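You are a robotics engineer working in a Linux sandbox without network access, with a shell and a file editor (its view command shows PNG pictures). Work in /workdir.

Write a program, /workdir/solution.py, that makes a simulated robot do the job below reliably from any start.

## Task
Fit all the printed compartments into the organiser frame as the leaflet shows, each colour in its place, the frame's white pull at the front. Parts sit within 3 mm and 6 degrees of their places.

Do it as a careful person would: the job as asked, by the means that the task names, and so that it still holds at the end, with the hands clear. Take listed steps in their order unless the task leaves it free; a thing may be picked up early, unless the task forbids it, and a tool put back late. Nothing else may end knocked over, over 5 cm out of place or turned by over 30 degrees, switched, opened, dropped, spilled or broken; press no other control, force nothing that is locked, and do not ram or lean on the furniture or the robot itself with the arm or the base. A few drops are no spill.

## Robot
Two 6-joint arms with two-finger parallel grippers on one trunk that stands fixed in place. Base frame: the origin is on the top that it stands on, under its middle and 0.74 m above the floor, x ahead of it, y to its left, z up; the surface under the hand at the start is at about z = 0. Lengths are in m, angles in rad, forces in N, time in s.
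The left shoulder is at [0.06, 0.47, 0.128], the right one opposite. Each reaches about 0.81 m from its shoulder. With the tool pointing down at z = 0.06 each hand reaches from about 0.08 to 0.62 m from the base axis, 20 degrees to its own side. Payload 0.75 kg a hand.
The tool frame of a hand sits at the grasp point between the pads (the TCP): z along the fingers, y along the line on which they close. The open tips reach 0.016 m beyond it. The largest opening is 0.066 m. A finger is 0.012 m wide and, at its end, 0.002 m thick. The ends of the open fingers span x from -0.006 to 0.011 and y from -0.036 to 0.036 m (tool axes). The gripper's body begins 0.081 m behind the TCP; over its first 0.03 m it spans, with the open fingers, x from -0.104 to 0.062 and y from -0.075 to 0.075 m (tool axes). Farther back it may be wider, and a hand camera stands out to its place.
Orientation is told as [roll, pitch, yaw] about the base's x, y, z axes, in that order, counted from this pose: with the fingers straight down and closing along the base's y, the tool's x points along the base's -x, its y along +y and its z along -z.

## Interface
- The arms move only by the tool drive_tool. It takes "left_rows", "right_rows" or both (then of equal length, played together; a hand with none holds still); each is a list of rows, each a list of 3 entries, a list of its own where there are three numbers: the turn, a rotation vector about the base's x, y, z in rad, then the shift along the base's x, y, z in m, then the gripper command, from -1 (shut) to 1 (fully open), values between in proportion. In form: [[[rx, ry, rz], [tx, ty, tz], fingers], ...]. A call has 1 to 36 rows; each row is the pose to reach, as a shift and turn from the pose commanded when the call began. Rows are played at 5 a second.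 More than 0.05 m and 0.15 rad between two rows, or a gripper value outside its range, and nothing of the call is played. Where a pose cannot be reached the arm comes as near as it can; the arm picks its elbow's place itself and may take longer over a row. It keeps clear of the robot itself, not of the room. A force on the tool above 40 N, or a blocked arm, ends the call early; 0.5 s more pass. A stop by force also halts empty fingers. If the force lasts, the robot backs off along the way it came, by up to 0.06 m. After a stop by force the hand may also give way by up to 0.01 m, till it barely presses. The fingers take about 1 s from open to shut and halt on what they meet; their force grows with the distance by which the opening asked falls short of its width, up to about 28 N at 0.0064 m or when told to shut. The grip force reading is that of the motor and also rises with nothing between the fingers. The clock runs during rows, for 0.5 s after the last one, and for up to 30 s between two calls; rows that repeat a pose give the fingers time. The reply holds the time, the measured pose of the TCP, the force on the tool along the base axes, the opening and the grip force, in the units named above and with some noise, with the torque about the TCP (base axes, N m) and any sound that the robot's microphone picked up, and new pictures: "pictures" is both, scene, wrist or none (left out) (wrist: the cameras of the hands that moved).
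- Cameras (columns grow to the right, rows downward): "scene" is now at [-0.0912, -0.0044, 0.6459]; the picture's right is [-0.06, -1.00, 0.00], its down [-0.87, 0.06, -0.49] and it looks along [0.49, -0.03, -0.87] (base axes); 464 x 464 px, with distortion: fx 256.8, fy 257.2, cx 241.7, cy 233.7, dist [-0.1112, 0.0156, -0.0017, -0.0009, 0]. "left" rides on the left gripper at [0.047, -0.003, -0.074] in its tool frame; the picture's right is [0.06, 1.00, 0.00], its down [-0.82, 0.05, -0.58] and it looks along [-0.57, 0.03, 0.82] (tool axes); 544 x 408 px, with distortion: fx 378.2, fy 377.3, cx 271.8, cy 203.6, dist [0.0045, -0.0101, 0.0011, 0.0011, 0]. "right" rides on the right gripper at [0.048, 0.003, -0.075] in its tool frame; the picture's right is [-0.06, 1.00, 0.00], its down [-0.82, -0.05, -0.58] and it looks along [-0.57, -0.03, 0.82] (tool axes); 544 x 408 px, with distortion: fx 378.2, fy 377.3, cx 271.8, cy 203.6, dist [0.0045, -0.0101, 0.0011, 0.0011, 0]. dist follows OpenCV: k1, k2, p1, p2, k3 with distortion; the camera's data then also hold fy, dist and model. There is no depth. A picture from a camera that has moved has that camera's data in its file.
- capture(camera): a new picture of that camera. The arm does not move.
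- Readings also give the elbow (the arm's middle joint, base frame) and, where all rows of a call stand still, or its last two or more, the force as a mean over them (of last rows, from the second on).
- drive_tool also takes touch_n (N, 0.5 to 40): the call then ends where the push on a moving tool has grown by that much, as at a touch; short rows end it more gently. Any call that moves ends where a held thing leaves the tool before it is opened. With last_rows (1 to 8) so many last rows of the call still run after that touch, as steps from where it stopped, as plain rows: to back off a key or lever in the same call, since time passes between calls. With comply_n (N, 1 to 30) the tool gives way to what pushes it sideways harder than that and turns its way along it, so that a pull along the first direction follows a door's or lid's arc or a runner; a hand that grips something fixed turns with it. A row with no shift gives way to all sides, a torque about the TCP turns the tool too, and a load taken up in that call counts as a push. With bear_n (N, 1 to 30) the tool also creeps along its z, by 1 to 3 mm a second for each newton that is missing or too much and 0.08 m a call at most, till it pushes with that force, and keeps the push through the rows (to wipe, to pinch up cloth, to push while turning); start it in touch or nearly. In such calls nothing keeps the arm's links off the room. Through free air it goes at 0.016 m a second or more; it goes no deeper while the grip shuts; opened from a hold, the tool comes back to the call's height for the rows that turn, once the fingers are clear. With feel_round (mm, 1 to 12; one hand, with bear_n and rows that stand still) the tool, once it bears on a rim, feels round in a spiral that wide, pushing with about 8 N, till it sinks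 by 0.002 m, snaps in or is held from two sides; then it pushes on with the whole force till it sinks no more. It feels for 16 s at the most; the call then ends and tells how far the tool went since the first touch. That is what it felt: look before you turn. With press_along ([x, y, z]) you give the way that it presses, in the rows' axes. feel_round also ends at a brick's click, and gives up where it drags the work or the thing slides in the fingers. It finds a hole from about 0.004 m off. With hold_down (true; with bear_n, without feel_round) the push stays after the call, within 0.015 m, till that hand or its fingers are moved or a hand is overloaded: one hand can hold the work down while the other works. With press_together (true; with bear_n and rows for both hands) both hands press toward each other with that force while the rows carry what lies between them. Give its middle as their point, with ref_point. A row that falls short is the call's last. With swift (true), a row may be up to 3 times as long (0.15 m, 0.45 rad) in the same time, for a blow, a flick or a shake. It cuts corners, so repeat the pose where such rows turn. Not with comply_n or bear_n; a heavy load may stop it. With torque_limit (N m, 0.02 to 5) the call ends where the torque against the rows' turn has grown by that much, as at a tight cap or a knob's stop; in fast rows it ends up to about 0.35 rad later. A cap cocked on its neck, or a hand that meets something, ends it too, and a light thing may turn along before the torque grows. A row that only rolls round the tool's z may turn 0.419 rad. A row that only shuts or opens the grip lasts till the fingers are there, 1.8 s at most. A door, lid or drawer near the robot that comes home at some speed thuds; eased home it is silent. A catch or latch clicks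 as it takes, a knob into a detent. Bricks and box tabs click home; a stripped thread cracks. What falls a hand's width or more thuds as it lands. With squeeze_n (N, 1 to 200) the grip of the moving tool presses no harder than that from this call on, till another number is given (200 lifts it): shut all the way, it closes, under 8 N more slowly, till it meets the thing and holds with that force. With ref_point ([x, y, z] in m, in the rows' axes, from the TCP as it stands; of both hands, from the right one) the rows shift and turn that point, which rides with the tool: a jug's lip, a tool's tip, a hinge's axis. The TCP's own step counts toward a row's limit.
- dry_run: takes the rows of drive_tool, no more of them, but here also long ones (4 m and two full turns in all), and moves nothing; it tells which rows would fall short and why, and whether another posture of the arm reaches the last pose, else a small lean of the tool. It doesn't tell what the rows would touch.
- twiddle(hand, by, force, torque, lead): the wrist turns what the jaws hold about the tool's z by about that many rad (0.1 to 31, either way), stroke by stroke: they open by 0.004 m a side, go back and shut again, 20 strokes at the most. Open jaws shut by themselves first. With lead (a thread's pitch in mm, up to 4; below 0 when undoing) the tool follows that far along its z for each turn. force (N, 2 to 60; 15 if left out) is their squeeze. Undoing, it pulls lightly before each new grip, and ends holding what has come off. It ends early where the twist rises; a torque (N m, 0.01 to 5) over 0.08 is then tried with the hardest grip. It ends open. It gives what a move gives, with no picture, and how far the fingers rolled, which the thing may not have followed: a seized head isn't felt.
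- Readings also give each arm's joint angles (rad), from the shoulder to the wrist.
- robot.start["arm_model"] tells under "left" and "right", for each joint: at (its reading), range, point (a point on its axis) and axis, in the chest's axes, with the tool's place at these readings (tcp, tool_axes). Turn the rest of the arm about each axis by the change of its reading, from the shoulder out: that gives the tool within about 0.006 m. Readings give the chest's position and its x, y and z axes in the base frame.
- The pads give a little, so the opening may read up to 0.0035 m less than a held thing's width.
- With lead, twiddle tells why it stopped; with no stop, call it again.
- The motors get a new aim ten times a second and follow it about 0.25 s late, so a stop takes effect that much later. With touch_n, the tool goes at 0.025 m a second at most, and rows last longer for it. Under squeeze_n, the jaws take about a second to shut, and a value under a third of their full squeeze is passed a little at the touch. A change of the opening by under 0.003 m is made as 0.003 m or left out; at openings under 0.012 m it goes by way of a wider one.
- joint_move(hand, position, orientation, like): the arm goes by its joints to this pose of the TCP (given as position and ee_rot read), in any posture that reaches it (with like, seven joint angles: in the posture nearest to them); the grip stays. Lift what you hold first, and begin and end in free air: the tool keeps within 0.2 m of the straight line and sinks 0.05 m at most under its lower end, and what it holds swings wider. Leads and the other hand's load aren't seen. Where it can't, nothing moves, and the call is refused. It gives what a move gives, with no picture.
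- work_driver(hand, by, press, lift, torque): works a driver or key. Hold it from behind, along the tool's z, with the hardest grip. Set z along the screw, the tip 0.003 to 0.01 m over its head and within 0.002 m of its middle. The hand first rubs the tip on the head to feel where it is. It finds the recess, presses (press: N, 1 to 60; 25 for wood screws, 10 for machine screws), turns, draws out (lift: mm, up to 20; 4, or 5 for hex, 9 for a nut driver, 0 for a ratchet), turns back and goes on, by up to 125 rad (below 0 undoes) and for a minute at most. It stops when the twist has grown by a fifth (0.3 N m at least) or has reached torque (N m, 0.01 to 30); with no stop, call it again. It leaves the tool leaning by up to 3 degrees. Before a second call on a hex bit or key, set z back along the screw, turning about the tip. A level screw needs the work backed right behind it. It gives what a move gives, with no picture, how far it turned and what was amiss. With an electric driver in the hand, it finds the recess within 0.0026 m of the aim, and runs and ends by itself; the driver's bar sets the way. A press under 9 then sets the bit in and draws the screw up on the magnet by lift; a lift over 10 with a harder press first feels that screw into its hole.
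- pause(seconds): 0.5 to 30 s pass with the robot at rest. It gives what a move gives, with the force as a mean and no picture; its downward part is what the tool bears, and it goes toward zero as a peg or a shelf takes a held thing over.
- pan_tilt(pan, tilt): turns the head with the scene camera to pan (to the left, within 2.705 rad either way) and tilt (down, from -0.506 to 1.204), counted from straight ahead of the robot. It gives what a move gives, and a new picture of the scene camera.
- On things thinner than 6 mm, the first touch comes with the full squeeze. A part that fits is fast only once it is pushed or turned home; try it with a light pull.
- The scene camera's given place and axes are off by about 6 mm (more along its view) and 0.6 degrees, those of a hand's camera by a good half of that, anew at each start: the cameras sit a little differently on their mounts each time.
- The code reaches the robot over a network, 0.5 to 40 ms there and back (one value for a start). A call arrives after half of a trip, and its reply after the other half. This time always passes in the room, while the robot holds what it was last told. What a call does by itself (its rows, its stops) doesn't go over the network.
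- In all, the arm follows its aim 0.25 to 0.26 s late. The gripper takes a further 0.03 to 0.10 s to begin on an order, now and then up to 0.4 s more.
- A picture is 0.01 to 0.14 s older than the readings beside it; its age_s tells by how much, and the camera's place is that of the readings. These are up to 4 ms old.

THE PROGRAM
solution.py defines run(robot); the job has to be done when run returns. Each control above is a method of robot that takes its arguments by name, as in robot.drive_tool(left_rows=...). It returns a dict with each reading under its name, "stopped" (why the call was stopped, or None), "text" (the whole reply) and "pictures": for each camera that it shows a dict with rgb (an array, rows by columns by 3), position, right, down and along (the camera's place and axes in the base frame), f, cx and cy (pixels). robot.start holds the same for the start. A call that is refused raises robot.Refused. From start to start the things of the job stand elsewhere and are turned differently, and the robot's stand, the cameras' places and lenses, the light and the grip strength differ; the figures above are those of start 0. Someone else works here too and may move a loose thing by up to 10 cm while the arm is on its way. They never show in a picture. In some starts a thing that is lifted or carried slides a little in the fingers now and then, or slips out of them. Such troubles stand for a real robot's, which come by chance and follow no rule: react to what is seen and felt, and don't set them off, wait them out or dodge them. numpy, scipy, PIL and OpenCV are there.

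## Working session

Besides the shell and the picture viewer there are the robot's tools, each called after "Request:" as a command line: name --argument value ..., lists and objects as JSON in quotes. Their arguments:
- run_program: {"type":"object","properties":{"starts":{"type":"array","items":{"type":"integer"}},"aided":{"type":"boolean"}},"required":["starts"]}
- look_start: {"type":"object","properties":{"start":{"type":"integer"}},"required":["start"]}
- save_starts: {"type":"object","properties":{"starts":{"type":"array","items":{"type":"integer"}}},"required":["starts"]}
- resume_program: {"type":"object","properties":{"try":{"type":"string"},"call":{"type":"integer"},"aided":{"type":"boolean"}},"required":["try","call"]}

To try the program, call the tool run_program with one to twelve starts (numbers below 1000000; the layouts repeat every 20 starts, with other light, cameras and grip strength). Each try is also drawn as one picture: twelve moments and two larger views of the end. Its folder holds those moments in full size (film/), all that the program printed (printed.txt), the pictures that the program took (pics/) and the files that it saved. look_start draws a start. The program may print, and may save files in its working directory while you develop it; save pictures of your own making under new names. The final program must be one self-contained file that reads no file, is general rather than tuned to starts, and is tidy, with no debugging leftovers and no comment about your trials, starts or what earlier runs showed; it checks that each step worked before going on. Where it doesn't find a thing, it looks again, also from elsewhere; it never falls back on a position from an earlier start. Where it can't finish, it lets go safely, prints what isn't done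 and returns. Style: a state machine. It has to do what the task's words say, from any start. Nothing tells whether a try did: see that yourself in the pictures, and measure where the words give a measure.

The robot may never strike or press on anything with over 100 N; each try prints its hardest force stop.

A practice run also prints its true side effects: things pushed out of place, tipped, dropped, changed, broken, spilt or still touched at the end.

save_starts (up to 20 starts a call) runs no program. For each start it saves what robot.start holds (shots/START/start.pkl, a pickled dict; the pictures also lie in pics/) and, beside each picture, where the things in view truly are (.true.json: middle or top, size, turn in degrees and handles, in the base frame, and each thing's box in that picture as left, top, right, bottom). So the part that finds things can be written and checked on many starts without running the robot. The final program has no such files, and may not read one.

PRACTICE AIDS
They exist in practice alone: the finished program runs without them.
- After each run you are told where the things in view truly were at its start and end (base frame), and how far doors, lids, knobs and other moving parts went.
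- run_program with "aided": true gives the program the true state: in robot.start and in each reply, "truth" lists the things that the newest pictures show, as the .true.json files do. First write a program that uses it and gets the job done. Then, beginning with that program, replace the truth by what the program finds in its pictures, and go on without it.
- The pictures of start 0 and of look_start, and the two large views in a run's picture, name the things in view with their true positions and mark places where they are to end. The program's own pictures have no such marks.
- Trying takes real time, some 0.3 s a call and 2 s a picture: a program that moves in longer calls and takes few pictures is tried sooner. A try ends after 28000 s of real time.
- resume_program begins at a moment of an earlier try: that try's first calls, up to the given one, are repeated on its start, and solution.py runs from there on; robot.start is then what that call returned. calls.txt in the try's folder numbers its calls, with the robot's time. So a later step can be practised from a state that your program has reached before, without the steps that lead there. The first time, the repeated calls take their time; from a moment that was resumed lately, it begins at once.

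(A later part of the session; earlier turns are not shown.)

```bash
cd /workdir && cat src/c_arm.py && cat src/e_scene.py
```

```text
# -------------------------------------------------------------------------------------- arms

UPPER_ARM = np.array([0.05955, 0, 0.3])
FOREARM = 0.3
WRIST_TO_TCP = 0.1997
FLANGE = turn(1, np.pi / 2)
JOINT_LOW = np.array([-1.335, -1.7, 0.4, -2.9, 0.2, -3.0])
JOINT_HIGH = np.array([1.335, 1.2, 3.0, 2.9, 2.15, 3.0])
JOINT_RESERVE = np.array([0.03, 0.03, 0.15, 0.1, 0.1, 0.17])  # kept free for corrections
MAX_ROWS = 36


class Setback(Exception):
    """A step did not work out; the job goes on from a new survey."""


class Arm:
    """One arm: its kinematics, what the pictures tell of its errors, and its motions."""

    def __init__(self, robot, name):
        self.robot, self.name = robot, name
        self.side = 1 if name == "left" else -1
        self.shoulder = np.array([0.06, 0.47 * self.side, 0.128])
        self.read(robot.start)
        self.restart()
        self.mount = inv(self.reading) @ camera_pose(robot.start["pictures"][name])
        self.calibrated = False
        self.neutral = None
        self.opening = FULL_OPENING
        self.frame = None  # the frame's pose, as this hand last saw it
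        self.offset = np.eye(4)  # from the head camera's view of things to this hand's
        # Kalman filter of the joints' zero errors and of the places of the things seen.
        self.estimate = np.zeros(6)
        self.covariance = np.diag(np.square(np.array([1, 1.5, 1.5, 2, 2, 3]) * DEG))
        self.landmarks = {}

    def links(self, joints):
        """The poses of the elbow, the wrist and the tool."""
        elbow = shift(*self.shoulder) @ turn(2, joints[0]) @ turn(1, joints[1]) @ shift(*UPPER_ARM)
        wrist = elbow @ turn(1, joints[2] - np.pi / 2) @ shift(FOREARM)
        tool = wrist @ turn(0, joints[3]) @ turn(1, joints[4]) @ turn(0, joints[5])
        return elbow, wrist, tool @ shift(WRIST_TO_TCP) @ FLANGE

    def forward(self, joints):
        return self.links(joints)[2]

    def inverse(self, pose):
        """The joints for a pose; beyond the reach, those of the stretched arm."""
        x, y, z = pose[:3, 3] - WRIST_TO_TCP * pose[:3, 2] - self.shoulder
        upper, crank = norm(UPPER_ARM), np.arctan2(UPPER_ARM[0], UPPER_ARM[2])
        span = np.clip(norm((x, y, z)), 0.05, upper + FOREARM - 1e-6)
        swing = np.arctan2(y, x)
        lift = (np.arctan2(np.hypot(x, y), z) - crank
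                - np.arccos((upper ** 2 + span ** 2 - FOREARM ** 2) / (2 * upper * span)))
        bend = (np.pi + crank
                - np.arccos((upper ** 2 + FOREARM ** 2 - span ** 2) / (2 * upper * FOREARM)))
        rest = (turn(2, swing) @ turn(1, lift + bend - np.pi / 2)).T[:3, :3] @ (pose @ FLANGE.T)[:3, :3]
        return np.array([swing, lift, bend, np.arctan2(rest[1, 0], -rest[2, 0]),
                         np.arccos(np.clip(rest[0, 0], -1, 1)), np.arctan2(rest[0, 1], rest[0, 2])])

    @property
    def pose(self):
        """Where the tool truly is, as far as is known."""
        return self.forward(self.joints + self.estimate[:6])

    def solve(self, pose):
        """The joint readings that bring the tool to a pose."""
        return self.inverse(pose) - self.estimate[:6]

    def reaches(self, *poses, reserve=True):
        joints = np.array([self.solve(pose) for pose in poses])
        if reserve:
            low, high = JOINT_LOW + JOINT_RESERVE, JOINT_HIGH - JOINT_RESERVE
        else:
            low = np.minimum(JOINT_LOW, self.joints - 0.005)
            high = np.maximum(JOINT_HIGH, self.joints + 0.005)
        return bool(((joints > low) & (joints < high)).all())

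    def learn(self, picture, thing, seen, level):
        """Improves the joints' zero errors by the sight of a thing that stands at that level.

        Returns the thing's pose by the new errors; the picture's pose follows them, too.
        """
        relative = inv(self.pose) @ seen
        if thing not in self.landmarks:
            self.landmarks[thing] = len(self.estimate)
            self.estimate = np.r_[self.estimate, flat(seen)]
            self.covariance = np.pad(self.covariance, (0, 3))
            self.covariance[-3:, -3:] = np.eye(3)
        place = self.landmarks[thing] + np.arange(3)

        def miss(state):
            sight = self.forward(self.joints + state[:6]) @ relative
            return to_twist(inv(planar(*state[place], level)) @ sight)

        for moved in (False, True):
            if moved:
                self.estimate[place] = flat(seen)
                self.covariance[place] = self.covariance[:, place] = 0
                self.covariance[place, place] = 1
            error = miss(self.estimate)
            slopes = np.zeros((6, len(self.estimate)))
            for k in np.r_[:6, place]:
                slopes[:, k] = (miss(self.estimate + 1e-5 * np.eye(slopes.shape[1])[k]) - error) / 1e-5
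            spread = inv(slopes @ self.covariance @ slopes.T + np.diag(sigmas(0.4, 1.3) ** 2))
            if error @ spread @ error < 25:
                gain = self.covariance @ slopes.T @ spread
                self.estimate -= gain @ error
                self.covariance -= gain @ slopes @ self.covariance
                break
        picture.pose = self.pose @ self.mount
        return self.pose @ relative

    def read(self, reply):
        self.reading = shift(*reply[self.name + "_position"])
        self.reading[:3, :3] = Rotation.from_euler("xyz", reply[self.name + "_ee_rot"]).as_matrix()
        self.reading = self.reading @ DOWN
        self.joints = self.inverse(self.reading)
        self.width = reply[self.name + "_width"]

    def restart(self):
        """Takes the present pose as the commanded one."""
        self.command = self.reading
        self.aim = self.joints  # the command without its lead against friction
        self.lead = np.zeros(6)  # from -1 to 1: the way that each joint went last
        self.trail = np.zeros(3), np.eye(4)  # how far the tool rests off its aim

    def between(self, start, end, count):
        """Joints along a way on which the wrist goes straight and a held thing stays level."""
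        a, b = (self.forward(joints) @ shift(z=-WRIST_TO_TCP) for joints in (start, end))
        yaw = (end - start) @ (1, 0, 0, 0, 0, -1)
        rest = to_twist(turn(2, -yaw) @ b @ inv(a)) * (1, 1, 1, 0, 0, 0)
        for share in np.arange(1, count + 1) / count:
            pose = turn(2, share * yaw) @ from_twist(share * rest) @ a
            pose[:3, 3] = a[:3, 3] + share * (b - a)[:3, 3]
            pose[2, 3] += WRIST_TO_TCP * (a[2, 2] + share * (b - a)[2, 2] - pose[2, 2])
            joints = self.inverse(pose @ shift(z=WRIST_TO_TCP))
            roll = start[5] + share * (end - start)[5]
            joints[5] = np.clip(roll + wrap(joints[5] - roll), JOINT_LOW[5], JOINT_HIGH[5])
            yield joints

    def commands(self, pose, stride):
        """The commands that lead to a pose. Each joint is led by the width of its friction."""
        goal = shift(*-self.trail[0]) @ self.forward(self.solve(pose)) @ inv(self.trail[1])
        start, end = self.aim, self.inverse(goal)
        change = to_twist(inv(self.forward(start)) @ goal)
        rolled = abs((end - start) @ (1, 0, 0, 0, 0, -1))
        count = int(max(norm(change[3:]) / stride, max(norm(change[:3]), rolled) / 0.11)) + 1
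        for joints in self.between(start, end, count):
            self.lead = np.clip(self.lead + (joints - self.aim) / 0.002, -1, 1)
            self.aim = joints
            radius = norm(self.forward(joints)[:2, 3] - self.shoulder[:2])
            friction = np.array([3, 5.5 + 16 * radius, 7.5, 3, 5, 3]) * 1e-3
            yield self.forward(joints + friction * self.lead)

    def play(self, commands, pictures="none"):
        """Sends the commands as rows, in as many calls as it takes."""
        poses = [self.command]
        for command in commands:
            last = poses[-1]
            change = to_twist(inv(last) @ command)
            count = int(max(norm(change[3:]) / 0.047, norm(change[:3]) / 0.14)) + 1
            poses += [last @ from_twist(change * (k + 1) / count) for k in range(count)]
        fingers = 2 * self.opening / FULL_OPENING - 1
        while len(poses) > 1:
            rows = []
            for pose in poses[1:MAX_ROWS + 1]:
                turned = to_twist(pose @ inv(self.command))[:3]
                if norm(turned) > 2.8:
                    break
                rows.append([turned.tolist(), (pose - self.command)[:3, 3].tolist(), fingers])
            poses = poses[len(rows):]
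            reply = self.robot.drive_tool(**{self.name + "_rows": rows},
                                          pictures=pictures if len(poses) == 1 else "none")
            self.command = poses[0]
            self.read(reply)
            if reply["stopped"] or "out of reach" in reply["text"]:
                self.restart()
                raise Setback(f"the {self.name} arm stopped: {reply['stopped'] or 'out of reach'}")
        return reply

    def move(self, *poses, stride=30 * MM, free=True, look=False):
        """Goes through the poses. `free` tells that the hand will touch nothing at the end."""
        if not self.reaches(*poses, reserve=False):
            raise Setback(f"a pose is out of the {self.name} arm's reach")
        commands = [command for pose in poses for command in self.commands(pose, stride)]
        reply = self.play(commands + commands[-1:], "wrist" if look else "none")
        if free:
            aimed = self.forward(self.aim)
            turned = inv(aimed) @ self.reading
            turned[:3, 3] = 0
            self.trail = (self.reading - aimed)[:3, 3], turned
        return self.picture(reply) if look else None

    def ease(self, pose):
        """Comes to a pose always from the same side, so that friction acts alike, and looks."""
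        swing = turn(2, self.solve(pose)[0] + np.pi / 2)[:2, 0]
        before = shift(*5 * MM * swing, 14 * MM) @ pose
        return self.move(before, before, before, pose, stride=8 * MM, look=True)

    def set_fingers(self, opening):
        self.opening = opening
        self.play([self.command] * 2)

    def picture(self, reply=None):
        reply = reply or self.robot.capture(camera=self.name)
        finger = finger_points(self.width, (0, 43, 62))
        hidden = [apply(self.pose, finger * (1, side, 1)) for side in (1, -1)]
        return Picture(reply["pictures"][self.name], self.pose @ self.mount, hidden, self.neutral)

    def calibrate(self):
        """Finds the camera's true place on its mount from the outlines of the fingers."""
        shot = self.robot.capture(camera=self.name)["pictures"][self.name]
        picture = Picture(shot, self.mount, neutral=np.zeros(2))
        fit = picture.fit(finger_edges(self.width), Boxes(), np.eye(4), sigmas(0, (3, 3, 4.5)))
        if fit.good(0.55) and (fit.spread[3:] < 0.3 * MM).all():
            self.mount = inv(fit.motion) @ self.mount
            self.calibrated = True

    def outlines(self):
        """Convex point sets that together cover the arm."""
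        elbow, wrist, tool = self.links(self.joints)
        ball = 45 * MM * CUBE
        spots = self.shoulder * (1, 1, 0), self.shoulder, elbow[:3, 3], wrist[:3, 3]
        return ([np.vstack([a + ball, b + ball]) for a, b in zip(spots, spots[1:])]
                + [np.vstack([apply(tool, hand_points(self.width)), wrist[:3, 3] + ball])])


# ------------------------------------------------------------------------------------- scene

WORK_MIDDLE = np.array([0.35, 0.0, 0.02])
WORK_RADIUS = 0.62


class Scene:
    """What is known of the things on the table, in the head camera's view of them."""

    def __init__(self):
        self.frame = Frame()
        self.parts = [Part(letter, colour) for letter, colour in STEPS]
        self.leaflet = None
        self.ends = None  # the y of the table's right and left end
        self.boards = {}
        self.neutral = None

    def seated(self):
        return [part for part in self.parts if part.seated]

    def loose(self):
        return [part for part in self.parts if not part.seated]

    def contents(self):
        """The seated parts, in the frame's axes."""
        return sum((part.body.at(part.slot) for part in self.seated()), Boxes())

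    def tray(self):
        """The frame's walls and floor with the seated parts, in the frame's axes."""
        return self.frame.walls + self.contents()

    def fixtures(self):
        """What the hands have to keep clear of, besides the things of the job."""
        right, left = self.ends / MM
        return (self.leaflet + POLE + ARM_FEET + box((-200, left, 0), (1000, 2000, 1000))
                + box((-200, -2000, 0), (1000, right, 1000)))

    def board_boxes(self):
        return sum((BOARD.at(pose) for pose in self.boards.values()), Boxes())

    def others(self, but=None):
        """The loose parts whose places are known."""
        return [part for part in self.loose() if part is not but and part.pose is not None]

    def obstacles(self, but=None):
        """All that stands up from the table and the boards and is not of the frame."""
        return sum((part.body.at(part.pose) for part in self.others(but)), self.fixtures())

    def surroundings(self, but=None):
        return self.obstacles(but) + self.board_boxes()

    def level_at(self, place):
        """The height of the surface at a place."""
        floors = self.board_boxes() + self.frame.body.at(self.frame.pose)
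        on_table = len(self.boards) == 2 and floors.distance(np.r_[place[:2], MM][None])[0] > 0
        return 0.0 if on_table else BOARD_HEIGHT

    def frame_model(self, pose):
        """The edges and the solids of the frame and all that is seated in it."""
        seated = self.seated()
        edges = np.vstack([self.frame.edges] + [edges_at(p.slot, p.edges) for p in seated])
        solids = sum((p.walls.at(p.slot) for p in seated), self.frame.walls)
        return edges_at(pose, edges), solids.at(pose)

    @staticmethod
    def frame_likeness(picture):
        return np.where(picture.hues == HUE["wood"], -1, 1).astype(np.float32)

    def part_likeness(self, picture, part, frame):
        """How much each pixel looks like a part, leaving out what is alike in the frame."""
        def covered(boxes):
            return sum(map(picture.silhouette, boxes.at(frame).corners()), picture.clear * 0) > 0

        seated = self.seated()
        alike = covered(sum((p.body.at(p.slot) for p in seated if p.hue == part.hue), Boxes()))
        if part.hue == HUE["neutral"]:
            alike |= covered(self.frame.halo) & ~covered(
                sum((p.core.at(p.slot) for p in seated if p.hue != part.hue), Boxes()))
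        score = picture.likeness(part.colour)
        return np.where(alike, np.minimum(score, 0), score)

    def frame_agrees(self, picture, pose, blockers):
        """Whether the frame's outline is where the pose has it, and not a cell farther on."""
        eye = picture.pose[:3, 3]
        bare = np.float32(picture.hues == HUE["wood"])
        dark = np.float32((picture.hues == HUE["neutral"]) & (picture.light < -0.7))
        outer = blockers + (self.frame.body + self.contents()).at(pose) + self.surroundings()
        for k in range(4):
            a, b = np.roll(FRAME_HALF, k)
            along = np.linspace(-b, b, 40) * 0.9
            side = pose @ turn(2, k * np.pi / 2)
            within = apply(side, grid(a - np.arange(10, 35, 5) * MM, along, [FRAME_FLOOR]))
            beyond = apply(side, grid(a + np.arange(10, 40, 5) * MM, along, [12 * MM]))
            for wrong, points, solids in ((bare, within, blockers), (dark, beyond, outer)):
                share, count = picture.mean(wrong, points[~solids.hide(points, eye)])
                if count > 10 and share > 0.5:
                    return False
        return True

    def find_fixtures(self, picture):
        """Finds the leaflet's lower edge, with wood before and beside it, and the table's ends."""
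        step = 4 * MM
        middle = np.array([0.57, 0, 0])
        view, axis = picture.top_view(self.frame_likeness(picture), middle, 0.8, step)
        half = round(LEAFLET_HALF / step)
        template = -np.ones((2 * half + 17, 17), np.float32)
        template[8:-8, 8:] = 1
        response = cv2.filter2D(view, -1, template)
        response[:, np.abs(axis) > 0.12] = response[np.abs(axis) > 0.22] = -np.inf
        self.leaflet = LEAFLET.at(shift(*middle[:2] + axis[list(cv2.minMaxLoc(response)[3])]))
        off_table = axis[view[:, (axis > -0.37) & (axis < 0.05)].mean(1) > 0.1]
        self.ends = np.array([off_table[off_table < -0.5].max(initial=-0.8),
                              off_table[off_table > 0.5].min(initial=0.8)])

    def find_frame(self, picture):
        """Finds the frame, with its pull told by the white. Tells whether it did."""
        score = self.frame_likeness(picture)
        body = self.frame.body + self.contents()
        dark = np.where(picture.light < -0.6, score, -1)
        found = [picture.search(score, body, shift(*seed), 0.1, np.pi / 2)
                 for seed in picture.peaks(dark, WORK_MIDDLE, 0.22, 0.15, 2)]
        pose, match = max(found, key=lambda pair: pair[1], default=(None, 0))
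        if match < 0.55:
            return False
        choices = pose, pose @ turn(2, np.pi)
        if self.seated():
            pose = max(choices, key=lambda choice: choice[:3, 0] @ self.frame.pose[:3, 0])
        else:
            white = np.float32(np.where(picture.hues == HUE["wood"], 0.3, 1) * np.exp(picture.light))
            lines = [grid(np.arange(-25, 26, 5), [y], [22]) * MM for y in range(-110, -97, 3)]
            pulls = [max(picture.mean(white, apply(choice, line))[0] for line in lines)
                     for choice in choices]
            if max(pulls) < 1.25 * min(pulls):
                return False
            pose = choices[np.argmax(pulls)]
        fit = picture.fit(*self.frame_model(pose), pose, sigmas((0, 0, 1.5), (5, 5, 0)))
        self.frame.pose = fit.motion @ pose
        return True

    def find_parts(self, picture, wanted):
        """Finds the wanted ones among the loose parts. Returns those that it did not find."""
        missing = []
        for part in sorted(self.loose(), key=lambda p: (p in wanted, p.hue == HUE["neutral"])):
            if part in wanted:
                score = self.part_likeness(picture, part, self.frame.pose)
                found = [picture.search(score, part.core, shift(*seed, self.level_at(seed)), 0.04,
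                                        np.pi / len(part.symmetries))
                         for seed in picture.peaks(score, WORK_MIDDLE, WORK_RADIUS, PITCH, 4)]
                pose, match = max(found, key=lambda pair: pair[1], default=(None, 0))
                if match < 0.35:
                    missing.append(part)
                    continue
                part.pose = pose
            if part.pose is not None:
                for points in part.body.at(part.pose).corners():
                    picture.mask(points, 0)
        twins = [part for part in wanted if part.colour == "yellow" and part not in missing]
        if len(twins) == 2 and twins[0].pose[1, 3] < twins[1].pose[1, 3]:
            twins[0].pose, twins[1].pose = twins[1].pose, twins[0].pose
        return missing

    def find_boards(self, picture):
        """Finds each board as the even, pale patch of wood that lies around its parts."""
        wood = (picture.hues == HUE["wood"]) & (picture.clear > 0)
        redness = picture.chroma[..., 0]
        for side in {1, -1} - set(self.boards):
            places = [part.pose[:3, 3] for part in self.others() if side * part.pose[1, 3] > 0.05]
            if len(places) < 3:
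                continue
            middle = np.median(places, 0)
            patch = wood & (picture.silhouette(middle + 0.08 * CUBE * (1, 1, 0)) > 0)
            even = np.clip((np.median(redness[patch]) + 0.04 - redness) / 0.03, -1, 1)
            whole = Picture(picture.shot, picture.pose, neutral=picture.neutral)
            pose, _ = whole.search(np.float32(np.where(wood, even, 0.5)), BOARD, shift(*middle[:2]),
                                   0.07, 0.3)
            fit = picture.fit(edges_at(pose, BOARD_EDGES), Boxes(), pose,
                              sigmas((0, 0, 3), (12, 12, 0)))
            self.boards[side] = fit.motion @ pose if fit.good(0.35) else pose

    def update(self, picture, wanted):
        """Takes in a picture of the head camera. Returns the wanted things that it lacks."""
        self.neutral = picture.neutral
        if self.leaflet is None:
            self.find_fixtures(picture)
        for points in (self.leaflet + ARM_FEET).corners():
            picture.mask(points, 0)
        sides = np.clip(self.ends + (0.05, -0.05), -WORK_RADIUS, WORK_RADIUS)
        picture.keep(grid(np.linspace(0.07, 0.62, 5), np.linspace(*sides, 9), (0, 0.04)))
        if self.frame in wanted and not self.find_frame(picture):
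            return wanted
        missing = self.find_parts(picture, [thing for thing in wanted if thing is not self.frame])
        self.find_boards(picture)
        return missing
```

```bash
cd /workdir && cat src/d_plan.py; ls runs | tail -15; cat dev/replay.py; cat dev/hook.py; cat dev/hook_drop.py; cat dev/show.py
```

```text
# ---------------------------------------------------------------------------------- planning

GRIP_DEPTH = 13 * MM
GRIP_OPENINGS = (66 * MM, 56 * MM)
RELEASE_GAP = 11 * MM
PINCH_OPENING = 24 * MM
PINCH_HEIGHT = 15 * MM
CARRY_LEVEL = 80 * MM  # of the underside of a carried part
LEANS = np.array([0, 8, -8, 16, -16, 24, -24]) * DEG
STEEP_LEANS = np.array([0, 14, -14, 28, -28, 42, -42, 56, -56]) * DEG
MAX_SLANT = 42 * DEG  # of the tool, from the vertical
VIEW_SPOTS = np.array([(-10, 45, 0), (-10, -45, 0), (60, 0, 0), (100, 0, 0), (125, 0, 0)]) * MM
FRAME_HOME = np.array([0.28, -0.01, -np.pi / 2])


def fingertips_at(x, y, z, yaw, lean=0.0):
    """The tool's pose with its fingertips at a point, leaning about the line they close on."""
    return planar(x, y, yaw, z) @ turn(1, lean) @ DOWN @ shift(*-PAD)


def raised(pose, height):
    return shift(z=height) @ pose


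def drawn_back(tool, distance):
    return tool @ shift(z=-distance)


def slant(tool):
    return tilt(tool @ DOWN)


def clearance(obstacles, pose, points):
    return obstacles.distance(apply(pose, points)).min()


def resting(part, place, rotation):
    """The pose of a part that is turned so, with its middle over a place and its lowest corner on it."""
    corners = apply(rotation, part.corners)
    return shift(*place - np.r_[corners[:, :2].mean(0), corners[:, 2].min()]) @ rotation


def fallen_poses(part, place):
    """The ways in which a part may lie that has come to rest on something, or on its side."""
    for yaw in np.arange(4) * np.pi / 2:
        for lift in (0, 19, 38):
            if yaw < 2 * np.pi / len(part.symmetries):
                yield resting(part, place + (0, 0, lift * MM), turn(2, yaw))
        for axis in np.arange(0, 360 / len(part.symmetries), 45) * DEG:
            for angle, lift in ((18, 5), (38, 0), (38, 20), (62, 0), (90, 0)):
                rotation = turn(2, yaw + axis) @ turn(0, angle * DEG) @ turn(2, -axis)
                yield resting(part, place + (0, 0, lift * MM), rotation)


def grip_spots(part):
    """Places and directions in which the fingers span the part's width on flat walls."""
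    for yaw in np.arange(4) * np.pi / 2:
        along, across = turn(2, yaw)[:2, :2].T
        spots = {tuple(np.round(cell + offset * along, 4)) for cell in part.cells
                 for offset in np.arange(-3, 4) * 7.5 * MM}
        for spot in map(np.array, sorted(spots)):
            ends = spot - 12 * MM * along, spot + 12 * MM * along
            if all(part.covers(end) and not part.covers(end + PITCH * across)
                   and not part.covers(end - PITCH * across) for end in ends):
                yield np.r_[spot, PART_HEIGHT - GRIP_DEPTH], yaw, abs(spot @ along)


def wall_spots(part):
    """Places and directions in which the fingers pinch one of the part's walls or dividers."""
    for yaw in np.arange(4) * np.pi / 2:
        along, across = turn(2, yaw)[:2, :2].T
        for cell in part.cells:
            for side, offset in grid((1, -1), (0, 7, -7, 13, -13)):
                shared = part.covers(cell + side * PITCH * across)
                distance, height = (22.5, 19) if shared else (21, 26)
                spot = cell + (side * distance * across + offset * along) * MM
                yield np.r_[spot, height * MM], yaw, norm(spot)


def release_height(part_in_slot, grip, obstacles):
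    """How far above its seat the part has to be let go, for the fingers to touch nothing."""
    points = np.vstack([hand_points(2 * PART_HALF), hand_points(2 * PART_HALF + RELEASE_GAP)])
    for height in np.arange(0, 23) * MM:
        if clearance(obstacles, part_in_slot @ shift(z=height) @ grip, points) > 1.2 * MM:
            return height
    return np.inf


def entry_gap(part, pose, neighbours):
    """The least sideways gap between a part and its neighbours, were it lowered from that pose."""
    lower_rim = apply(pose, part.corners[part.corners[:, 2] < MM])
    return neighbours.distance(lower_rim * (1, 1, 0) + (0, 0, FRAME_HEIGHT)).min()


def entry_aim(part, slot, neighbours):
    """The small sideways shift that keeps a part clearest of its neighbours' rims."""
    return max(grid((0, -1.3, 1.3), (0, -1.3, 1.3)) * MM,
               key=lambda aim: min(entry_gap(part, slot @ shift(*aim), neighbours), 2.3 * MM)
               - 0.1 * norm(aim))


def blind_spots(frame, tool):
    """How many of the places that the hand's camera sees past its load lie outside of the frame."""
    spots = apply(inv(frame) @ planar(*flat(tool @ DOWN)), VIEW_SPOTS)
    return (np.abs(spots[:, :2]) > FRAME_HALF).any(1).sum()


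class Grasp:
    """A way to take a part: the tool's pose on it, the opening before, and the width it holds.

    `symmetry` is the part's turn in its slot; without one, the part is only set down elsewhere.
    """

    def __init__(self, cost, arm, grip, opening, span=2 * PART_HALF, symmetry=None):
        self.cost, self.arm, self.grip, self.opening = cost, arm, grip, opening
        self.span, self.symmetry = span, symmetry


def can_lift(arm, tool):
    return slant(tool) < MAX_SLANT and arm.reaches(tool, drawn_back(tool, 50 * MM),
                                                   raised(tool, CARRY_LEVEL - FRAME_FLOOR))


def crowding(part, pose, grip, opening, obstacles):
    """The cost of having little room for the open hand; infinite where there is none."""
    points = hand_points(opening)
    room = clearance(obstacles, pose @ grip, points)
    if room < -2 * MM or clearance(part.walls, grip, points) < 3 * MM:
        return np.inf
    return max(0, 10 - room / MM) ** 2 * 0.05


def plan_grasp(arm, part, pose, frame, around_part, around_slot):
    """The best way for an arm to take a part from its pose to its slot, or None."""
    slot, options = frame @ part.slot, []
    for spot, yaw, imbalance in grip_spots(part):
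        for lean in LEANS:
            grip = fingertips_at(*spot, yaw, lean)
            if not can_lift(arm, pose @ grip):
                continue
            for symmetry in part.symmetries:
                target = slot @ symmetry @ grip
                if arm.reaches(target, raised(target, CARRY_LEVEL - FRAME_FLOOR)):
                    rolls = np.array([arm.solve(pose @ grip)[5], arm.solve(target)[5]])
                    cost = (imbalance / MM * 0.1 + abs(lean) / DEG * 0.1
                            + 0.2 * np.ptp(rolls) + 0.15 * np.abs(rolls).sum()
                            + 0.25 * blind_spots(frame, target))
                    options.append((cost, grip, symmetry))
    best = Grasp(np.inf, arm, None, None)
    for cost, grip, symmetry in sorted(options, key=lambda option: option[0]):
        if cost > best.cost:
            break
        cost += release_height(slot @ symmetry, grip, around_slot) / MM * 0.08
        for opening in GRIP_OPENINGS:
            total = (cost + crowding(part, pose, grip, opening, around_part)
                     + (FULL_OPENING - opening) / MM * 0.05)
            if total < best.cost:
                best = Grasp(total, arm, grip, opening, symmetry=symmetry)
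    return best if best.cost < np.inf else None


def plan_rescue(arm, part, pose, obstacles):
    """The best way to take a part that is tipped or hemmed in, to set it down elsewhere, or None."""
    best = Grasp(np.inf, arm, None, None)
    for spots, openings, span, extra in ((grip_spots, GRIP_OPENINGS, 2 * PART_HALF, 0),
                                         (wall_spots, (PINCH_OPENING, 16 * MM), 2.5 * MM, 3)):
        for spot, yaw, imbalance in spots(part):
            for lean in STEEP_LEANS:
                grip = fingertips_at(*spot, yaw, lean)
                cost = (extra + imbalance / MM * 0.05
                        + (lean ** 2 + slant(pose @ grip) ** 2) / DEG ** 2 * 0.002)
                camera_height = (grip @ arm.mount)[2, 3]
                if cost < best.cost and camera_height > 70 * MM and can_lift(arm, pose @ grip):
                    for rank, opening in enumerate(openings):
                        total = cost + 0.5 * rank + crowding(part, pose, grip, opening, obstacles)
                        if total < best.cost:
                            best = Grasp(total, arm, grip, opening, span)
    return best if best.cost < np.inf else None


def free_places(part, obstacles, boards, near):
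    """Level places with room around them for the part, the best first."""
    step = 5 * MM
    xs, ys = np.arange(0.02, 0.62, step), np.arange(-0.64, 0.64, step)
    room = obstacles.distance(grid(xs, ys, [20 * MM]))
    tall = Boxes((pose, half + (0, 0, 1)) for pose, half in boards.items)
    to_edge = np.abs(tall.distance(grid(xs, ys, [0])))
    room = np.minimum(room, to_edge + 20 * MM).reshape(len(xs), len(ys))
    places = grid(np.arange(0.14, 0.5, 0.02), np.arange(-0.52, 0.53, 0.02),
                  np.arange(0, 360 / len(part.symmetries), 30) * DEG)
    outline = (part.cells[:, None] + grid((-1, 0, 1), (-1, 0, 1)) * PART_HALF).reshape(-1, 2)
    costs = []
    for place in places:
        cells = (outline @ planar(*place)[:2, :2].T + place[:2] - (xs[0], ys[0])) / step
        gap = room[tuple(np.round(cells).astype(int).T)].min() / MM
        costs.append(max(0, 50 - gap) ** 2 * 0.01 + norm(place[:2] - near) / MM * 0.01)
    return places[np.argsort(costs)[:np.sum(np.array(costs) < 16)]]


def plan_set_down(arm, part, held, place, obstacles):
    """The tool's pose that stands the held part at a place, as upright as can be, or None."""
    points = hand_points(FULL_OPENING)
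    closing = inv(held)[:3, 1]
    for angle in np.array([0, 12, -12, 24, -24]) * DEG:
        for symmetry in part.symmetries:
            rotation = turn(2, flat(place)[2]) @ symmetry @ from_twist(np.r_[angle * closing, 0, 0, 0])
            tool = resting(part, place[:3, 3], rotation) @ inv(held)
            if can_lift(arm, tool) and clearance(obstacles, tool, points) > 8 * MM:
                return tool
    return None


def viewpoint(arm, target, distance, yaw, obstacles):
    """A pose from which the hand's camera has the target in mid-picture, near a wanted yaw."""
    points = hand_points(FULL_OPENING)
    choices = grid(np.arange(-6, 6) * 30, (0, 12, 24, -12, 35), (1, 0.8)) * (DEG, DEG, 1)
    for swing, lean, share in sorted(choices, key=lambda c: abs(c[0]) + 2 * abs(c[1]) - 4 * c[2]):
        pose = planar(*target[:2], yaw + swing, target[2]) @ turn(1, lean) @ DOWN
        pose = pose @ shift(*share * distance * np.array([0.52, 0, -0.85])) @ shift(-0.048, 0, 0.075)
        if (arm.reaches(pose) and pose[2, 3] > CARRY_LEVEL + 15 * MM
                and clearance(obstacles, pose, points) > 25 * MM):
            return pose
    raise Setback(f"the {arm.name} hand finds no place to look from")


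def plan_slide(frame, obstacles):
    """Poses along which the frame slides between the obstacles to its home, pull to the front."""
    step = 5 * MM
    xs, ys = np.arange(-0.1, 0.75, step), np.arange(-0.45, 0.45, step)
    floor = grid(xs, ys, [4 * MM])
    room = np.minimum(obstacles.distance(floor), norm(floor[:, :2], axis=1) - POLE_FOOT)
    room = room.reshape(len(xs), len(ys)).astype(np.float32)
    x, y, yaw = flat(frame.pose)
    sweep = wrap(FRAME_HOME[2] - yaw)
    yaws = yaw + sweep * np.r_[np.zeros(20), np.linspace(0, 1, int(abs(sweep) / 0.06) + 2),
                               np.ones(12)]
    outline = cv2.convexHull(np.float32(np.vstack((frame.body + frame.pull).corners())[:, :2]))[:, 0]
    moves = grid(range(-2, 3), range(-2, 3))
    total = np.full(room.shape, np.inf)
    total[round((x - xs[0]) / step), round((y - ys[0]) / step)] = 0
    origins = []
    for angle in yaws:
        footprint = np.zeros((71, 71), np.uint8)
        corners = (outline @ turn(2, angle)[:2, :2].T)[:, ::-1] / step + 35
        cv2.fillConvexPoly(footprint, np.round(corners * 16).astype(np.int32), 1, shift=4)
        squeeze = np.maximum(15 - cv2.erode(room, footprint) / MM, 0) ** 2 * 0.02
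        arrivals = np.array([np.roll(total, move, (0, 1)) + 0.1 * norm(move) ** 2 for move in moves])
        origins.append(arrivals.argmin(0))
        total = arrivals.min(0) + squeeze
    astray = np.hypot(xs[:, None] - FRAME_HOME[0], ys - FRAME_HOME[1]) / MM
    cell = np.array(np.unravel_index(np.argmin(total + 0.3 * astray), room.shape))
    way = []
    for angle, origin in zip(yaws[::-1], origins[::-1]):
        place = xs[cell[0]], ys[cell[1]], angle
        if not way or place != way[-1]:
            way.append(place)
        cell = cell - moves[origin[tuple(cell)]]
    return [planar(*place) for place in way[::-1]]


def frame_pinches():
    """Poses of the tool on the frame's wall, beside each cell of the border."""
    for k in range(4):
        a, b = np.roll(FRAME_HALF, k)
        for along in np.arange(-b + 28 * MM, b - 27 * MM, PITCH / 2):
            for yaw in (np.pi / 2, -np.pi / 2):
                for lean in LEANS[:5]:
                    grip = fingertips_at(a - 2.5 * MM, along, PINCH_HEIGHT, yaw, lean)
                    yield turn(2, k * np.pi / 2) @ grip, abs(along) / MM * 0.01 + abs(lean) / DEG * 0.05


def plan_pinch(arms, way, contents, surroundings):
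    """The arm and the grip that take the frame farthest along a way, and how many poses far."""
    open_hand, shut_hand = hand_points(PINCH_OPENING), hand_points(5 * MM)
    best = np.inf, None, None, 0
    for grip, cost in frame_pinches():
        if (clearance(contents, grip, open_hand) < 4 * MM
                or clearance(surroundings, way[0] @ grip, open_hand) < 8 * MM):
            continue
        for arm in arms:
            count, roll = 0, arm.solve(way[0] @ grip)[5]
            for pose in (place @ grip for place in way):
                last_roll, roll = roll, arm.solve(pose)[5]
                if (not arm.reaches(pose, raised(pose, 70 * MM)) or abs(roll - last_roll) > 1
                        or clearance(surroundings, pose, shut_hand) < 8 * MM):
                    break
                count += 1
            total = cost + len(way) - count + 0.1 * abs(roll)
            if count > 1 and total < best[0]:
                best = total, arm, grip, count
    return best[1:]
013_start6
013_start7
013_start8
013_start9
014_start0
015_start22
015_start26
015_start29
015_start30
015_start31
015_start32
015_start35
015_start36
015_start37
015_start39
# usage: replay.py RUN [last_call] [calls to draw, comma separated]
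exec(open('dev/lib.py').read())
run_name=sys.argv[1]; last=int(sys.argv[2]) if len(sys.argv)>2 else 10**6
draw=[int(x) for x in sys.argv[3].split(',')] if len(sys.argv)>3 and sys.argv[3] else []
first=int(sys.argv[4]) if len(sys.argv)>4 else 0
L=load(run_name)
import os
for h in ['hook']+os.environ.get('HOOK','').split(): exec(open(f'dev/{h}.py').read())
class End(Exception): pass
class Fake:
    class Refused(Exception): pass
    def __init__(s): s.start=L[0][2]; s.k=0
    log=property(lambda s: range(s.k+1))
    def __getattr__(s,name):
        def call(**kw):
            s.k+=1
            if s.k>=len(L) or s.k>last: raise End('end')
            n,k0,r=L[s.k]
            if n!=name or {k for k in kw if 'rows' in k}!={k for k in k0 if 'rows' in k} or kw.get('pictures')!=k0.get('pictures'): raise End(f'diverged at {s.k}: {name} vs {n}')
            return r
        return call
robot=Fake(); shown={}
_fit=Picture.fit; _search=Picture.search; _move=Arm.move; _print=print
def print(*a,**k):
    if robot.k>=first: _print(*a,**k)
def canvas(p):
    if robot.k not in shown:
        im=(255*(p.shot['rgb']/255.)**.8*(.65+.35*p.clear[...,None])).astype('u1'); z=816/im.shape[1]
        im=cv2.resize(im,None,fx=z,fy=z,interpolation=cv2.INTER_CUBIC); cv2.putText(im,str(robot.k),(5,25),0,.9,(255,0,0),2); shown[robot.k]=im
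    return shown[robot.k],816/p.clear.shape[1]
def fit(p,edges,solids,pivot,sigma,blockers=Boxes(),**kw):
    f=_fit(p,edges,solids,pivot,sigma,blockers,**kw)
    if sys._getframe(2).f_code.co_name in('<listcomp>','locate'): return f
    print(f'   [{robot.k}] fit {sys._getframe(1).f_code.co_name} n{len(edges)} sup {f.support:.2f} cnt {f.count:.0f}',to_twist(inv(pivot)@f.motion@pivot)/sigmas(1,1),'spread %.2f %.2f'%((f.spread[:3]/DEG).max(),(f.spread[3:]/MM).max()))
    if robot.k in draw:
        im,z=canvas(p); seen=p.visible(edges_at(f.motion,edges),solids.at(f.motion)+blockers)
        if len(seen):
            px=p.project(seen[:,:3]); n=(p.project(seen[:,:3]+1e-4*seen[:,3:6])-px)[:,::-1]*(1,-1); n/=norm(n,axis=1)[:,None]
            n*=np.sign(((p.project(seen[:,:3]+1e-4*seen[:,6:9])-px)*n).sum(1))[:,None]
            a,w=p.crossings(seen,px,n,4); ok=w[:,8]*np.exp(-.5*(a[:,8]/.8)**2)>.4
            for u,o in zip(px,ok): cv2.circle(im,tuple(int(x) for x in np.round((u+.5)*z-.5)),2 if not o else 1,(0,255,0) if o else (255,0,255),-1)
    return f
def search(p,score,body,guess,reach,sweep):
    pose,m=_search(p,score,body,guess,reach,sweep)
    if reach==35*MM or reach==25*MM: return pose,m
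    if (p.clear.shape[1]>500 or robot.k in draw) and sys._getframe(1).f_code.co_name!='<listcomp>': print(f'   [{robot.k}] search {m:.2f}',(flat(pose)-flat(guess))/(MM,MM,DEG))
    if robot.k in draw:
        im,z=canvas(p)
        for P in body.at(pose).corners(): cv2.polylines(im,[np.round(p.project(P[[1,3,7,5]])*z).astype('i4')],True,(0,200,255),1)
    return pose,m
def move(a,*poses,**kw):
    r=_move(a,*poses,**kw); e=to_twist(a.pose@inv(poses[-1])); e[3:]=(a.pose-poses[-1])[:3,3]
    print(f'[{robot.k}] {sys._getframe(1).f_code.co_name} {a.name[0]} at',np.round(a.pose[:3,3]*1000),'err',e/sigmas(1,1),'w%.1f'%(a.width*1000)); return r
Picture.fit=fit; Picture.search=search; Arm.move=move
job=Job(robot)
try: job.run()
except End as e: _print(e)
_print([a.estimate[:6]/DEG for a in job.arms],[a.neutral*100 for a in job.arms if a.neutral is not None])
if shown: sheet(shown.values(),'dev/a.png',2)


# ---- DEV HOOKS
def _state(name):
    f = getattr(Job, name)
    def g(self, *a, **k):
        k0 = len(self.robot.log)
        try:
            r = f(self, *a, **k)
        except Setback as e:
            raise Setback(f"@{len(self.robot.log)-1} {str(e)[:60]}")
        n = len(self.robot.log) - k0
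        if name == "release" and not self.part.seated: print("unseated", self.part.colour, k0)
        if name == "approach" and (r == self.choose or self.grasp.symmetry is None or tilt(self.seen) > .1):
            print("appr", k0, self.part.colour, "seated" if r == self.choose else ("rescue%.0f" % (self.grasp.span*1000) if self.grasp.symmetry is None else "direct"), "tilt %.0f" % (tilt(self.seen)/DEG))
        if name == "inspect" and r == self.choose and self.scene.loose(): print("doubt", k0, [p.colour for p in self.scene.loose()])
        if name == "insert": _N.append(n)
        if name == "withdraw": print("ins", *_N)
        return r
    g.__name__ = name; setattr(Job, name, g)
_N = []
for _n in "survey choose slide_frame approach grip carry insert lower release set_down inspect withdraw".split(): _state(_n)

_carry = Job.carry
def carry(self):
    arm, part = self.arm, self.part
    rng = np.random.default_rng(int(abs(self.robot.start["left_position"][0]) * 1e5) + 31 * self.scene.parts.index(part))
    if not hasattr(part, "dropped") and rng.random() < DROP_P:
        part.dropped = True
        part.pose = self.scene.frame.pose @ part.slot
        goal = self.over_slot(CARRY_LEVEL - FRAME_FLOOR); up = self.lifted(arm)[-1]
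        way = list(arm.between(arm.solve(up), arm.solve(goal), 20)); k = rng.integers(2, 20)
        arm.move(up, arm.forward(way[k] + arm.estimate[:6]))
        arm.set_fingers(50 * MM)
        self.held = None
        raise Setback(f"@{len(self.robot.log)-1} DROP {part.colour} {k}")
    return _carry(self)
Job.carry = carry
DROP_P = 0.4
exec(open('dev/lib.py').read())
L=load(sys.argv[1]); a,b=int(sys.argv[2]),int(sys.argv[3]); z=float(sys.argv[4]) if len(sys.argv)>4 else .7; ims=[]
for k in range(a,min(b+1,len(L))):
    for n,v in L[k][2]['pictures'].items():
        im=cv2.resize((255*(v['rgb']/255.)**.8).astype('u1'),None,fx=z,fy=z,interpolation=cv2.INTER_AREA); cv2.putText(im,f'{k}{n[0]}',(5,20),0,.7,(255,0,0),2); ims.append(im)
sheet(ims,'dev/a.png',int(1700/(544*z)))
```

```bash
cd /workdir && python dev/replay.py 015_start39 95 36,54,73,92 2>&1 | tail -120
```

```text
   [24] fit sight_frame n2308 sup 0.74 cnt 123 [-0.1 -0.1  0.1 -0.4  1.1 -0.6] spread 0.24 0.75
[25] ease r at [355. -70.  93.] err [ 0.4  0.1 -0.5  0.7  0.1  0.6] w42.9
   [25] fit fit_part n308 sup 0.89 cnt 122 [-0.1 -0.  -0.  -0.   0.  -0. ] spread 0.28 0.09
   [25] fit sight_frame n2308 sup 0.80 cnt 104 [ 0.   0.   0.  -0.7  0.1  0. ] spread 0.24 0.84
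[26] entered r at [354. -71.  73.] err [-0.1 -0.3  0.1  0.2 -1.3 -0.6] w42.9
[27] lower r at [353. -70.  48.] err [ 0.2 -0.4  0.3 -0.5  0.   2.9] w42.9
   [27] fit fit_part n308 sup 0.88 cnt 121 [ 0.  -0.1  0.   0.  -0.  -0. ] spread 0.29 0.09
   [27] fit sight_frame n2308 sup 0.71 cnt 123 [ 0.2 -0.  -0.1 -0.9  0.4 -0.7] spread 0.20 0.34
[29] release r at [352. -73. 100.] err [-0.3 -0.1  0.   0.8 -1.3  0.4] w53.9
   [29] fit fit_part n308 sup 0.87 cnt 134 [-0.1  0.1  0.3  1.   1.6  0.3] spread 0.57 0.22
   [29] search 0.61 [0.  1.4 0. ]
   [29] fit sight_frame n2308 sup 0.75 cnt 317 [-0.4 -0.1  0.1  1.  -0.2  1.2] spread 0.10 0.18
[30] park r at [ 269. -458.  209.] err [-0.8 -0.8 -0.1 -1.2  2.2  9.2] w53.9
[31] travel l at [255.  67. 147.] err [ 0.8  0.5  0.1  0.1  1.6 -8. ] w66.0
   [31] search 0.68 [-15.9  15.9  -1. ]
   [31] fit overlook_frame n2616 sup 0.74 cnt 845 [-1.9  1.4 -0.2  4.8  3.  -1.5] spread 0.07 0.10
   [31] fit overlook_frame n2616 sup 0.74 cnt 845 [-0.  0. -0.  0. -0.  0.] spread 0.07 0.09
   [31] fit sight_frame n2616 sup 0.73 cnt 844 [ 0. -0.  0. -0. -0. -0.] spread 0.07 0.19
[32] travel l at [369. 350. 146.] err [ 0.1 -0.6  0.2 -0.7 -2.5  4.1] w66.0
   [32] search 0.93 [  4.7 -13.1   0. ]
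   [32] fit fit_part n308 sup 0.93 cnt 187 [ 0.4  0.4 -0.4  0.5  0.2 -0.4] spread 0.32 0.24
   [32] search 0.94 [0. 0. 0.]
[33] grip l at [456. 351.  78.] err [-0.   0.3 -0.2 -0.5  1.9 -1.4] w66.0
   [33] fit fit_part n308 sup 0.97 cnt 128 [-0.5 -0.6 -0.2 -0.3  1.5  0.5] spread 0.34 0.16
   [33] search 0.52 [0. 0. 0.]
[34] grip l at [455. 351.  51.] err [ 0.1 -0.2  0.  -1.2  0.1  0.3] w66.0
[36] travel l at [364.  28. 114.] err [ 0.1  1.4 -0.1 -0.5 -0.6 -5.6] w43.0
   [36] fit fit_part n308 sup 0.52 cnt 55 [-0.4 -0.3  1.1  0.3 -0.1  0.1] spread 0.98 0.76
   [36] fit fit_part n308 sup 0.55 cnt 61 [-1.6 -2.3  0.2 -2.1 -2.7  5.4] spread 0.55 0.19
   [36] fit sight_frame n2616 sup 0.57 cnt 154 [ 0.5  0.6  0.   4.3  3.8 -0.4] spread 0.15 0.43
   [36] fit sight_frame n2616 sup 0.58 cnt 155 [ 0.5  0.7 -0.   4.5  3.7 -0.3] spread 0.15 0.43
carry: @36 the frame is not where it was
[37] park l at [273. 461. 210.] err [ 1.3 -0.5  0.4  2.9  0.6 10.2] w43.0
   [38] fit find_frame n2616 sup 0.67 cnt 939 [  0.   -0.    0.2  -3.5 -10.4   0. ] spread 0.09 0.59
[39] travel l at [297. 500. 115.] err [ 0.7  0.7  0.  -1.8 -2.8 -1.6] w43.0
[40] set_down l at [298. 503.  65.] err [ 0.   0.  -0.1 -0.6  0.1  0.5] w43.0
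[41] set_down l at [299. 504.  42.] err [-0.  -0.  -0.1  0.1  0.3  1.4] w43.0
[43] park l at [272. 461. 201.] err [-1.1  0.7  0.1  1.8  1.1  1.4] w54.0
   [45] fit calibrate n126 sup 0.48 cnt 56 [-0.   0.  -0.   5.4 -0.6 -1.6] spread 0.05 0.14
   [46] fit find_frame n2616 sup 0.68 cnt 941 [  0.   -0.    0.2  -2.8 -10.3   0. ] spread 0.09 0.59
[47] travel l at [206.  16. 146.] err [ 1.2 -0.4 -0.   0.3  1.9 -8.1] w66.0
   [47] search 0.73 [ 0.  -9.5 -1. ]
   [47] fit overlook_frame n2616 sup 0.71 cnt 824 [ 0.   0.3 -0.5 -1.7  0.7  0.4] spread 0.06 0.09
   [47] fit overlook_frame n2616 sup 0.71 cnt 823 [ 0. -0.  0.  0. -0.  0.] spread 0.06 0.09
   [47] fit sight_frame n2616 sup 0.71 cnt 824 [-0. -0. -0. -0.  0. -0.] spread 0.06 0.16
[48] travel l at [341. 443. 139.] err [ 1.3  0.3 -0.1  0.1 -0.9  6. ] w66.0
   [48] search 0.63 [15.8 -5.2  4. ]
   [48] fit fit_part n308 sup 0.94 cnt 204 [ 0.4  0.2  0.1  0.6  0.4 -0.2] spread 0.23 0.19
   [48] search 0.63 [1.3 0.  0. ]
[49] grip l at [302. 506.  72.] err [-0.8  0.3 -0.2 -2.2 -1.1  1.1] w66.0
   [49] fit fit_part n308 sup 0.96 cnt 122 [-0.5 -0.5 -0.3 -2.4 -2.4  0.5] spread 0.39 0.20
   [49] search 0.48 [0. 0. 0.]
[50] grip l at [307. 504.  61.] err [ 0.2  0.2  0.1  0.  -0.5 -0.5] w66.0
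[51] grip l at [308. 504.  42.] err [ 0.2 -0.1 -0.1  0.7 -0.6  0.3] w66.0
[54] travel l at [369.  36. 111.] err [ 1.4  1.8 -0.   2.9  3.1 -9.2] w43.1
   [54] fit fit_part n308 sup 0.56 cnt 58 [-0.7 -0.5  1.8  0.1  0.2  0.1] spread 0.93 0.67
   [54] fit fit_part n308 sup 0.56 cnt 57 [-1.  -0.   1.8  0.4 -0.7 -0.2] spread 0.91 0.66
   [54] fit sight_frame n2616 sup 0.61 cnt 191 [-0.1  0.1 -0.1  4.4  0.6  0.3] spread 0.12 0.30
   [54] fit sight_frame n2616 sup 0.61 cnt 191 [-0.1  0.1 -0.1  4.5  0.5  0.3] spread 0.12 0.30
carry: @54 the frame is not where it was
[55] park l at [269. 457. 210.] err [ 0.9 -0.8 -0.  -1.3 -2.6 10.1] w43.1
   [56] fit find_frame n2616 sup 0.67 cnt 940 [  0.   -0.    0.2  -3.5 -10.4   0. ] spread 0.09 0.59
[57] travel l at [306. 506. 110.] err [ 0.3  1.1  0.2 -0.7 -0.5 -2.3] w43.1
[58] set_down l at [304. 506.  61.] err [-0.1 -0.1 -0.2 -2.1 -0.6  1.2] w43.1
[59] set_down l at [308. 508.  41.] err [ 0.3 -0.8  0.2  1.5  0.8  4.5] w43.2
[61] park l at [273. 461. 202.] err [-0.8  0.3  0.   2.9  0.8  2.1] w54.1
   [63] fit calibrate n126 sup 0.46 cnt 56 [-0.  -0.   0.   3.3  1.1  3.8] spread 0.05 0.16
   [64] fit find_frame n2616 sup 0.68 cnt 946 [  0.   -0.    0.2  -2.8 -10.4   0. ] spread 0.09 0.59
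[65] travel l at [329.  73. 145.] err [ 0.9  1.2 -0.1  0.7  1.5 -9.6] w66.0
   [65] search 0.77 [7.8 4.7 3. ]
   [65] fit overlook_frame n2616 sup 0.72 cnt 859 [ 0.  -0.2  0.5  0.2  0.7  0.8] spread 0.06 0.08
   [65] fit overlook_frame n2616 sup 0.72 cnt 859 [ 0. -0. -0. -0. -0.  0.] spread 0.06 0.08
   [65] fit sight_frame n2616 sup 0.72 cnt 859 [-0.  0.  0. -0. -0. -0.] spread 0.06 0.15
[67] travel l at [370. 480. 138.] err [-0.9  2.3  0.5 -0.3 -1.3  5.1] w66.0
   [67] search 0.73 [ 8.6 -8.6  4. ]
   [67] fit fit_part n308 sup 0.95 cnt 209 [ 0.3 -0.4  0.2  0.  -0.3 -0.7] spread 0.22 0.19
   [67] search 0.74 [0. 0. 0.]
[68] grip l at [308. 511.  72.] err [-0.8  0.6 -0.3 -2.5  0.3  1.2] w66.0
   [68] fit fit_part n308 sup 0.95 cnt 112 [-0.2 -0.2  0.  -7.1 -2.   0.2] spread 0.48 0.24
   [68] search 0.39 [0. 0. 0.]
[69] grip l at [313. 503.  61.] err [-0.2 -0.  -0.  -0.1 -0.4  0.1] w66.0
[70] grip l at [313. 503.  41.] err [ 0.1  0.2  0.1  0.1 -0.4 -0.4] w66.0
[73] travel l at [372.  42. 112.] err [ 1.6  1.8 -0.   2.1  2.  -9.2] w43.0
   [73] fit fit_part n308 sup 0.57 cnt 59 [-0.3 -0.3  1.4  0.3 -0.7  0.1] spread 0.89 0.68
   [73] fit fit_part n308 sup 0.60 cnt 67 [ 0.4  0.3  1.7 -2.  -3.5  6.9] spread 0.45 0.17
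   [73] fit sight_frame n2616 sup 0.57 cnt 174 [ 0.2  0.4 -0.3 -3.1 -7.2  0.1] spread 0.12 0.33
   [73] fit sight_frame n2616 sup 0.57 cnt 174 [ 0.3  0.4 -0.3 -3.  -7.5  0.1] spread 0.12 0.34
carry: @73 the frame is not where it was
[74] park l at [271. 458. 210.] err [ 0.9 -1.   0.   0.8 -2.2 10.3] w43.0
   [75] fit find_frame n2616 sup 0.67 cnt 937 [  0.   -0.    0.1  -3.5 -10.4   0. ] spread 0.09 0.59
[76] travel l at [305. 509. 118.] err [ 0.3  0.9  0.2 -2.2 -0.3 -1.7] w43.0
[77] set_down l at [307. 509.  68.] err [ 0.3  0.2 -0.2 -0.2 -0.   1.1] w43.0
[78] set_down l at [307. 509.  42.] err [-0.1 -0.1  0.2 -0.7  0.1 -1. ] w43.0
[80] park l at [272. 460. 202.] err [-1.2  0.7  0.   1.6  0.2  1.5] w54.0
   [82] fit calibrate n126 sup 0.47 cnt 56 [-0.  -0.   0.   4.   0.6  2.2] spread 0.05 0.15
   [83] fit find_frame n2616 sup 0.68 cnt 942 [  0.   -0.    0.2  -2.8 -10.3   0. ] spread 0.09 0.59
[84] travel l at [261.  74. 147.] err [ 0.6  0.5 -0.1  0.8  1.9 -7.3] w66.0
   [84] search 0.74 [-4.7 -1.7  3. ]
   [84] fit overlook_frame n2616 sup 0.72 cnt 872 [-0.2  0.1  0.4 -0.2 -0.2  0.5] spread 0.07 0.09
   [84] fit overlook_frame n2616 sup 0.72 cnt 872 [-0.  0.  0. -0. -0.  0.] spread 0.07 0.09
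   [84] fit sight_frame n2616 sup 0.72 cnt 872 [ 0. -0. -0. -0. -0.  0.] spread 0.07 0.17
[85] travel l at [342. 514. 147.] err [-0.9  2.2  0.4 -0.9 -0.1  4.9] w66.0
   [85] search 0.62 [13.1 -3.9  3. ]
   [85] fit fit_part n308 sup 0.92 cnt 192 [-0.4  0.5  0.1  0.4  0.3  0.6] spread 0.28 0.20
   [85] search 0.61 [0. 0. 0.]
[87] grip l at [306. 519.  71.] err [-1.3  1.3 -0.  -1.5 -1.2 -0.2] w66.0
   [87] fit fit_part n308 sup 0.39 cnt 49 [ 0.3 -0.4  0.1 -1.8 -5.  -0.6] spread 1.57 0.31
   [87] fit fit_part n308 sup 0.83 cnt 93 [  0.6  -1.1   0.1 -10.2  -4.1  -6.2] spread 0.93 0.39
   [87] search 0.37 [ 0.  2. -2.]
[88] grip l at [312. 509.  55.] err [ 0.1  0.  -0.2  0.3 -0.5 -0.2] w66.0
[89] grip l at [311. 510.  35.] err [ 0.3  0.2  0.  -0.7  0.2  0.1] w66.0
[92] travel l at [365.  39. 112.] err [ 1.   2.   0.3  0.3  2.4 -8.6] w43.0
   [92] fit fit_part n308 sup 0.54 cnt 54 [-0.4 -1.5  0.8  0.7 -0.3 -4.2] spread 0.99 0.69
   [92] fit fit_part n308 sup 0.54 cnt 54 [-0.1 -0.1  1.2  1.3 -0.1 -5.2] spread 0.90 0.66
carry: @92 the orange part has shifted in the fingers
[93] park l at [271. 460. 210.] err [ 1.2 -0.4 -0.3  1.3  0.   9.6] w43.0
   [94] fit find_frame n2616 sup 0.67 cnt 939 [  0.   -0.    0.2  -3.5 -10.4   0. ] spread 0.09 0.59
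[95] travel l at [305. 507. 110.] err [ 0.7  0.8  0.  -1.1 -2.6 -1.8] w43.0
end
[array([-0.3, -0.3,  0.7,  0.9, -2.3, -5. ]), array([ 0.1, -0. ,  0.2, -1.5,  1.9,  1.7])] [array([-16. ,   1.9], dtype=float32), array([-8.3,  0. ], dtype=float32)]
```

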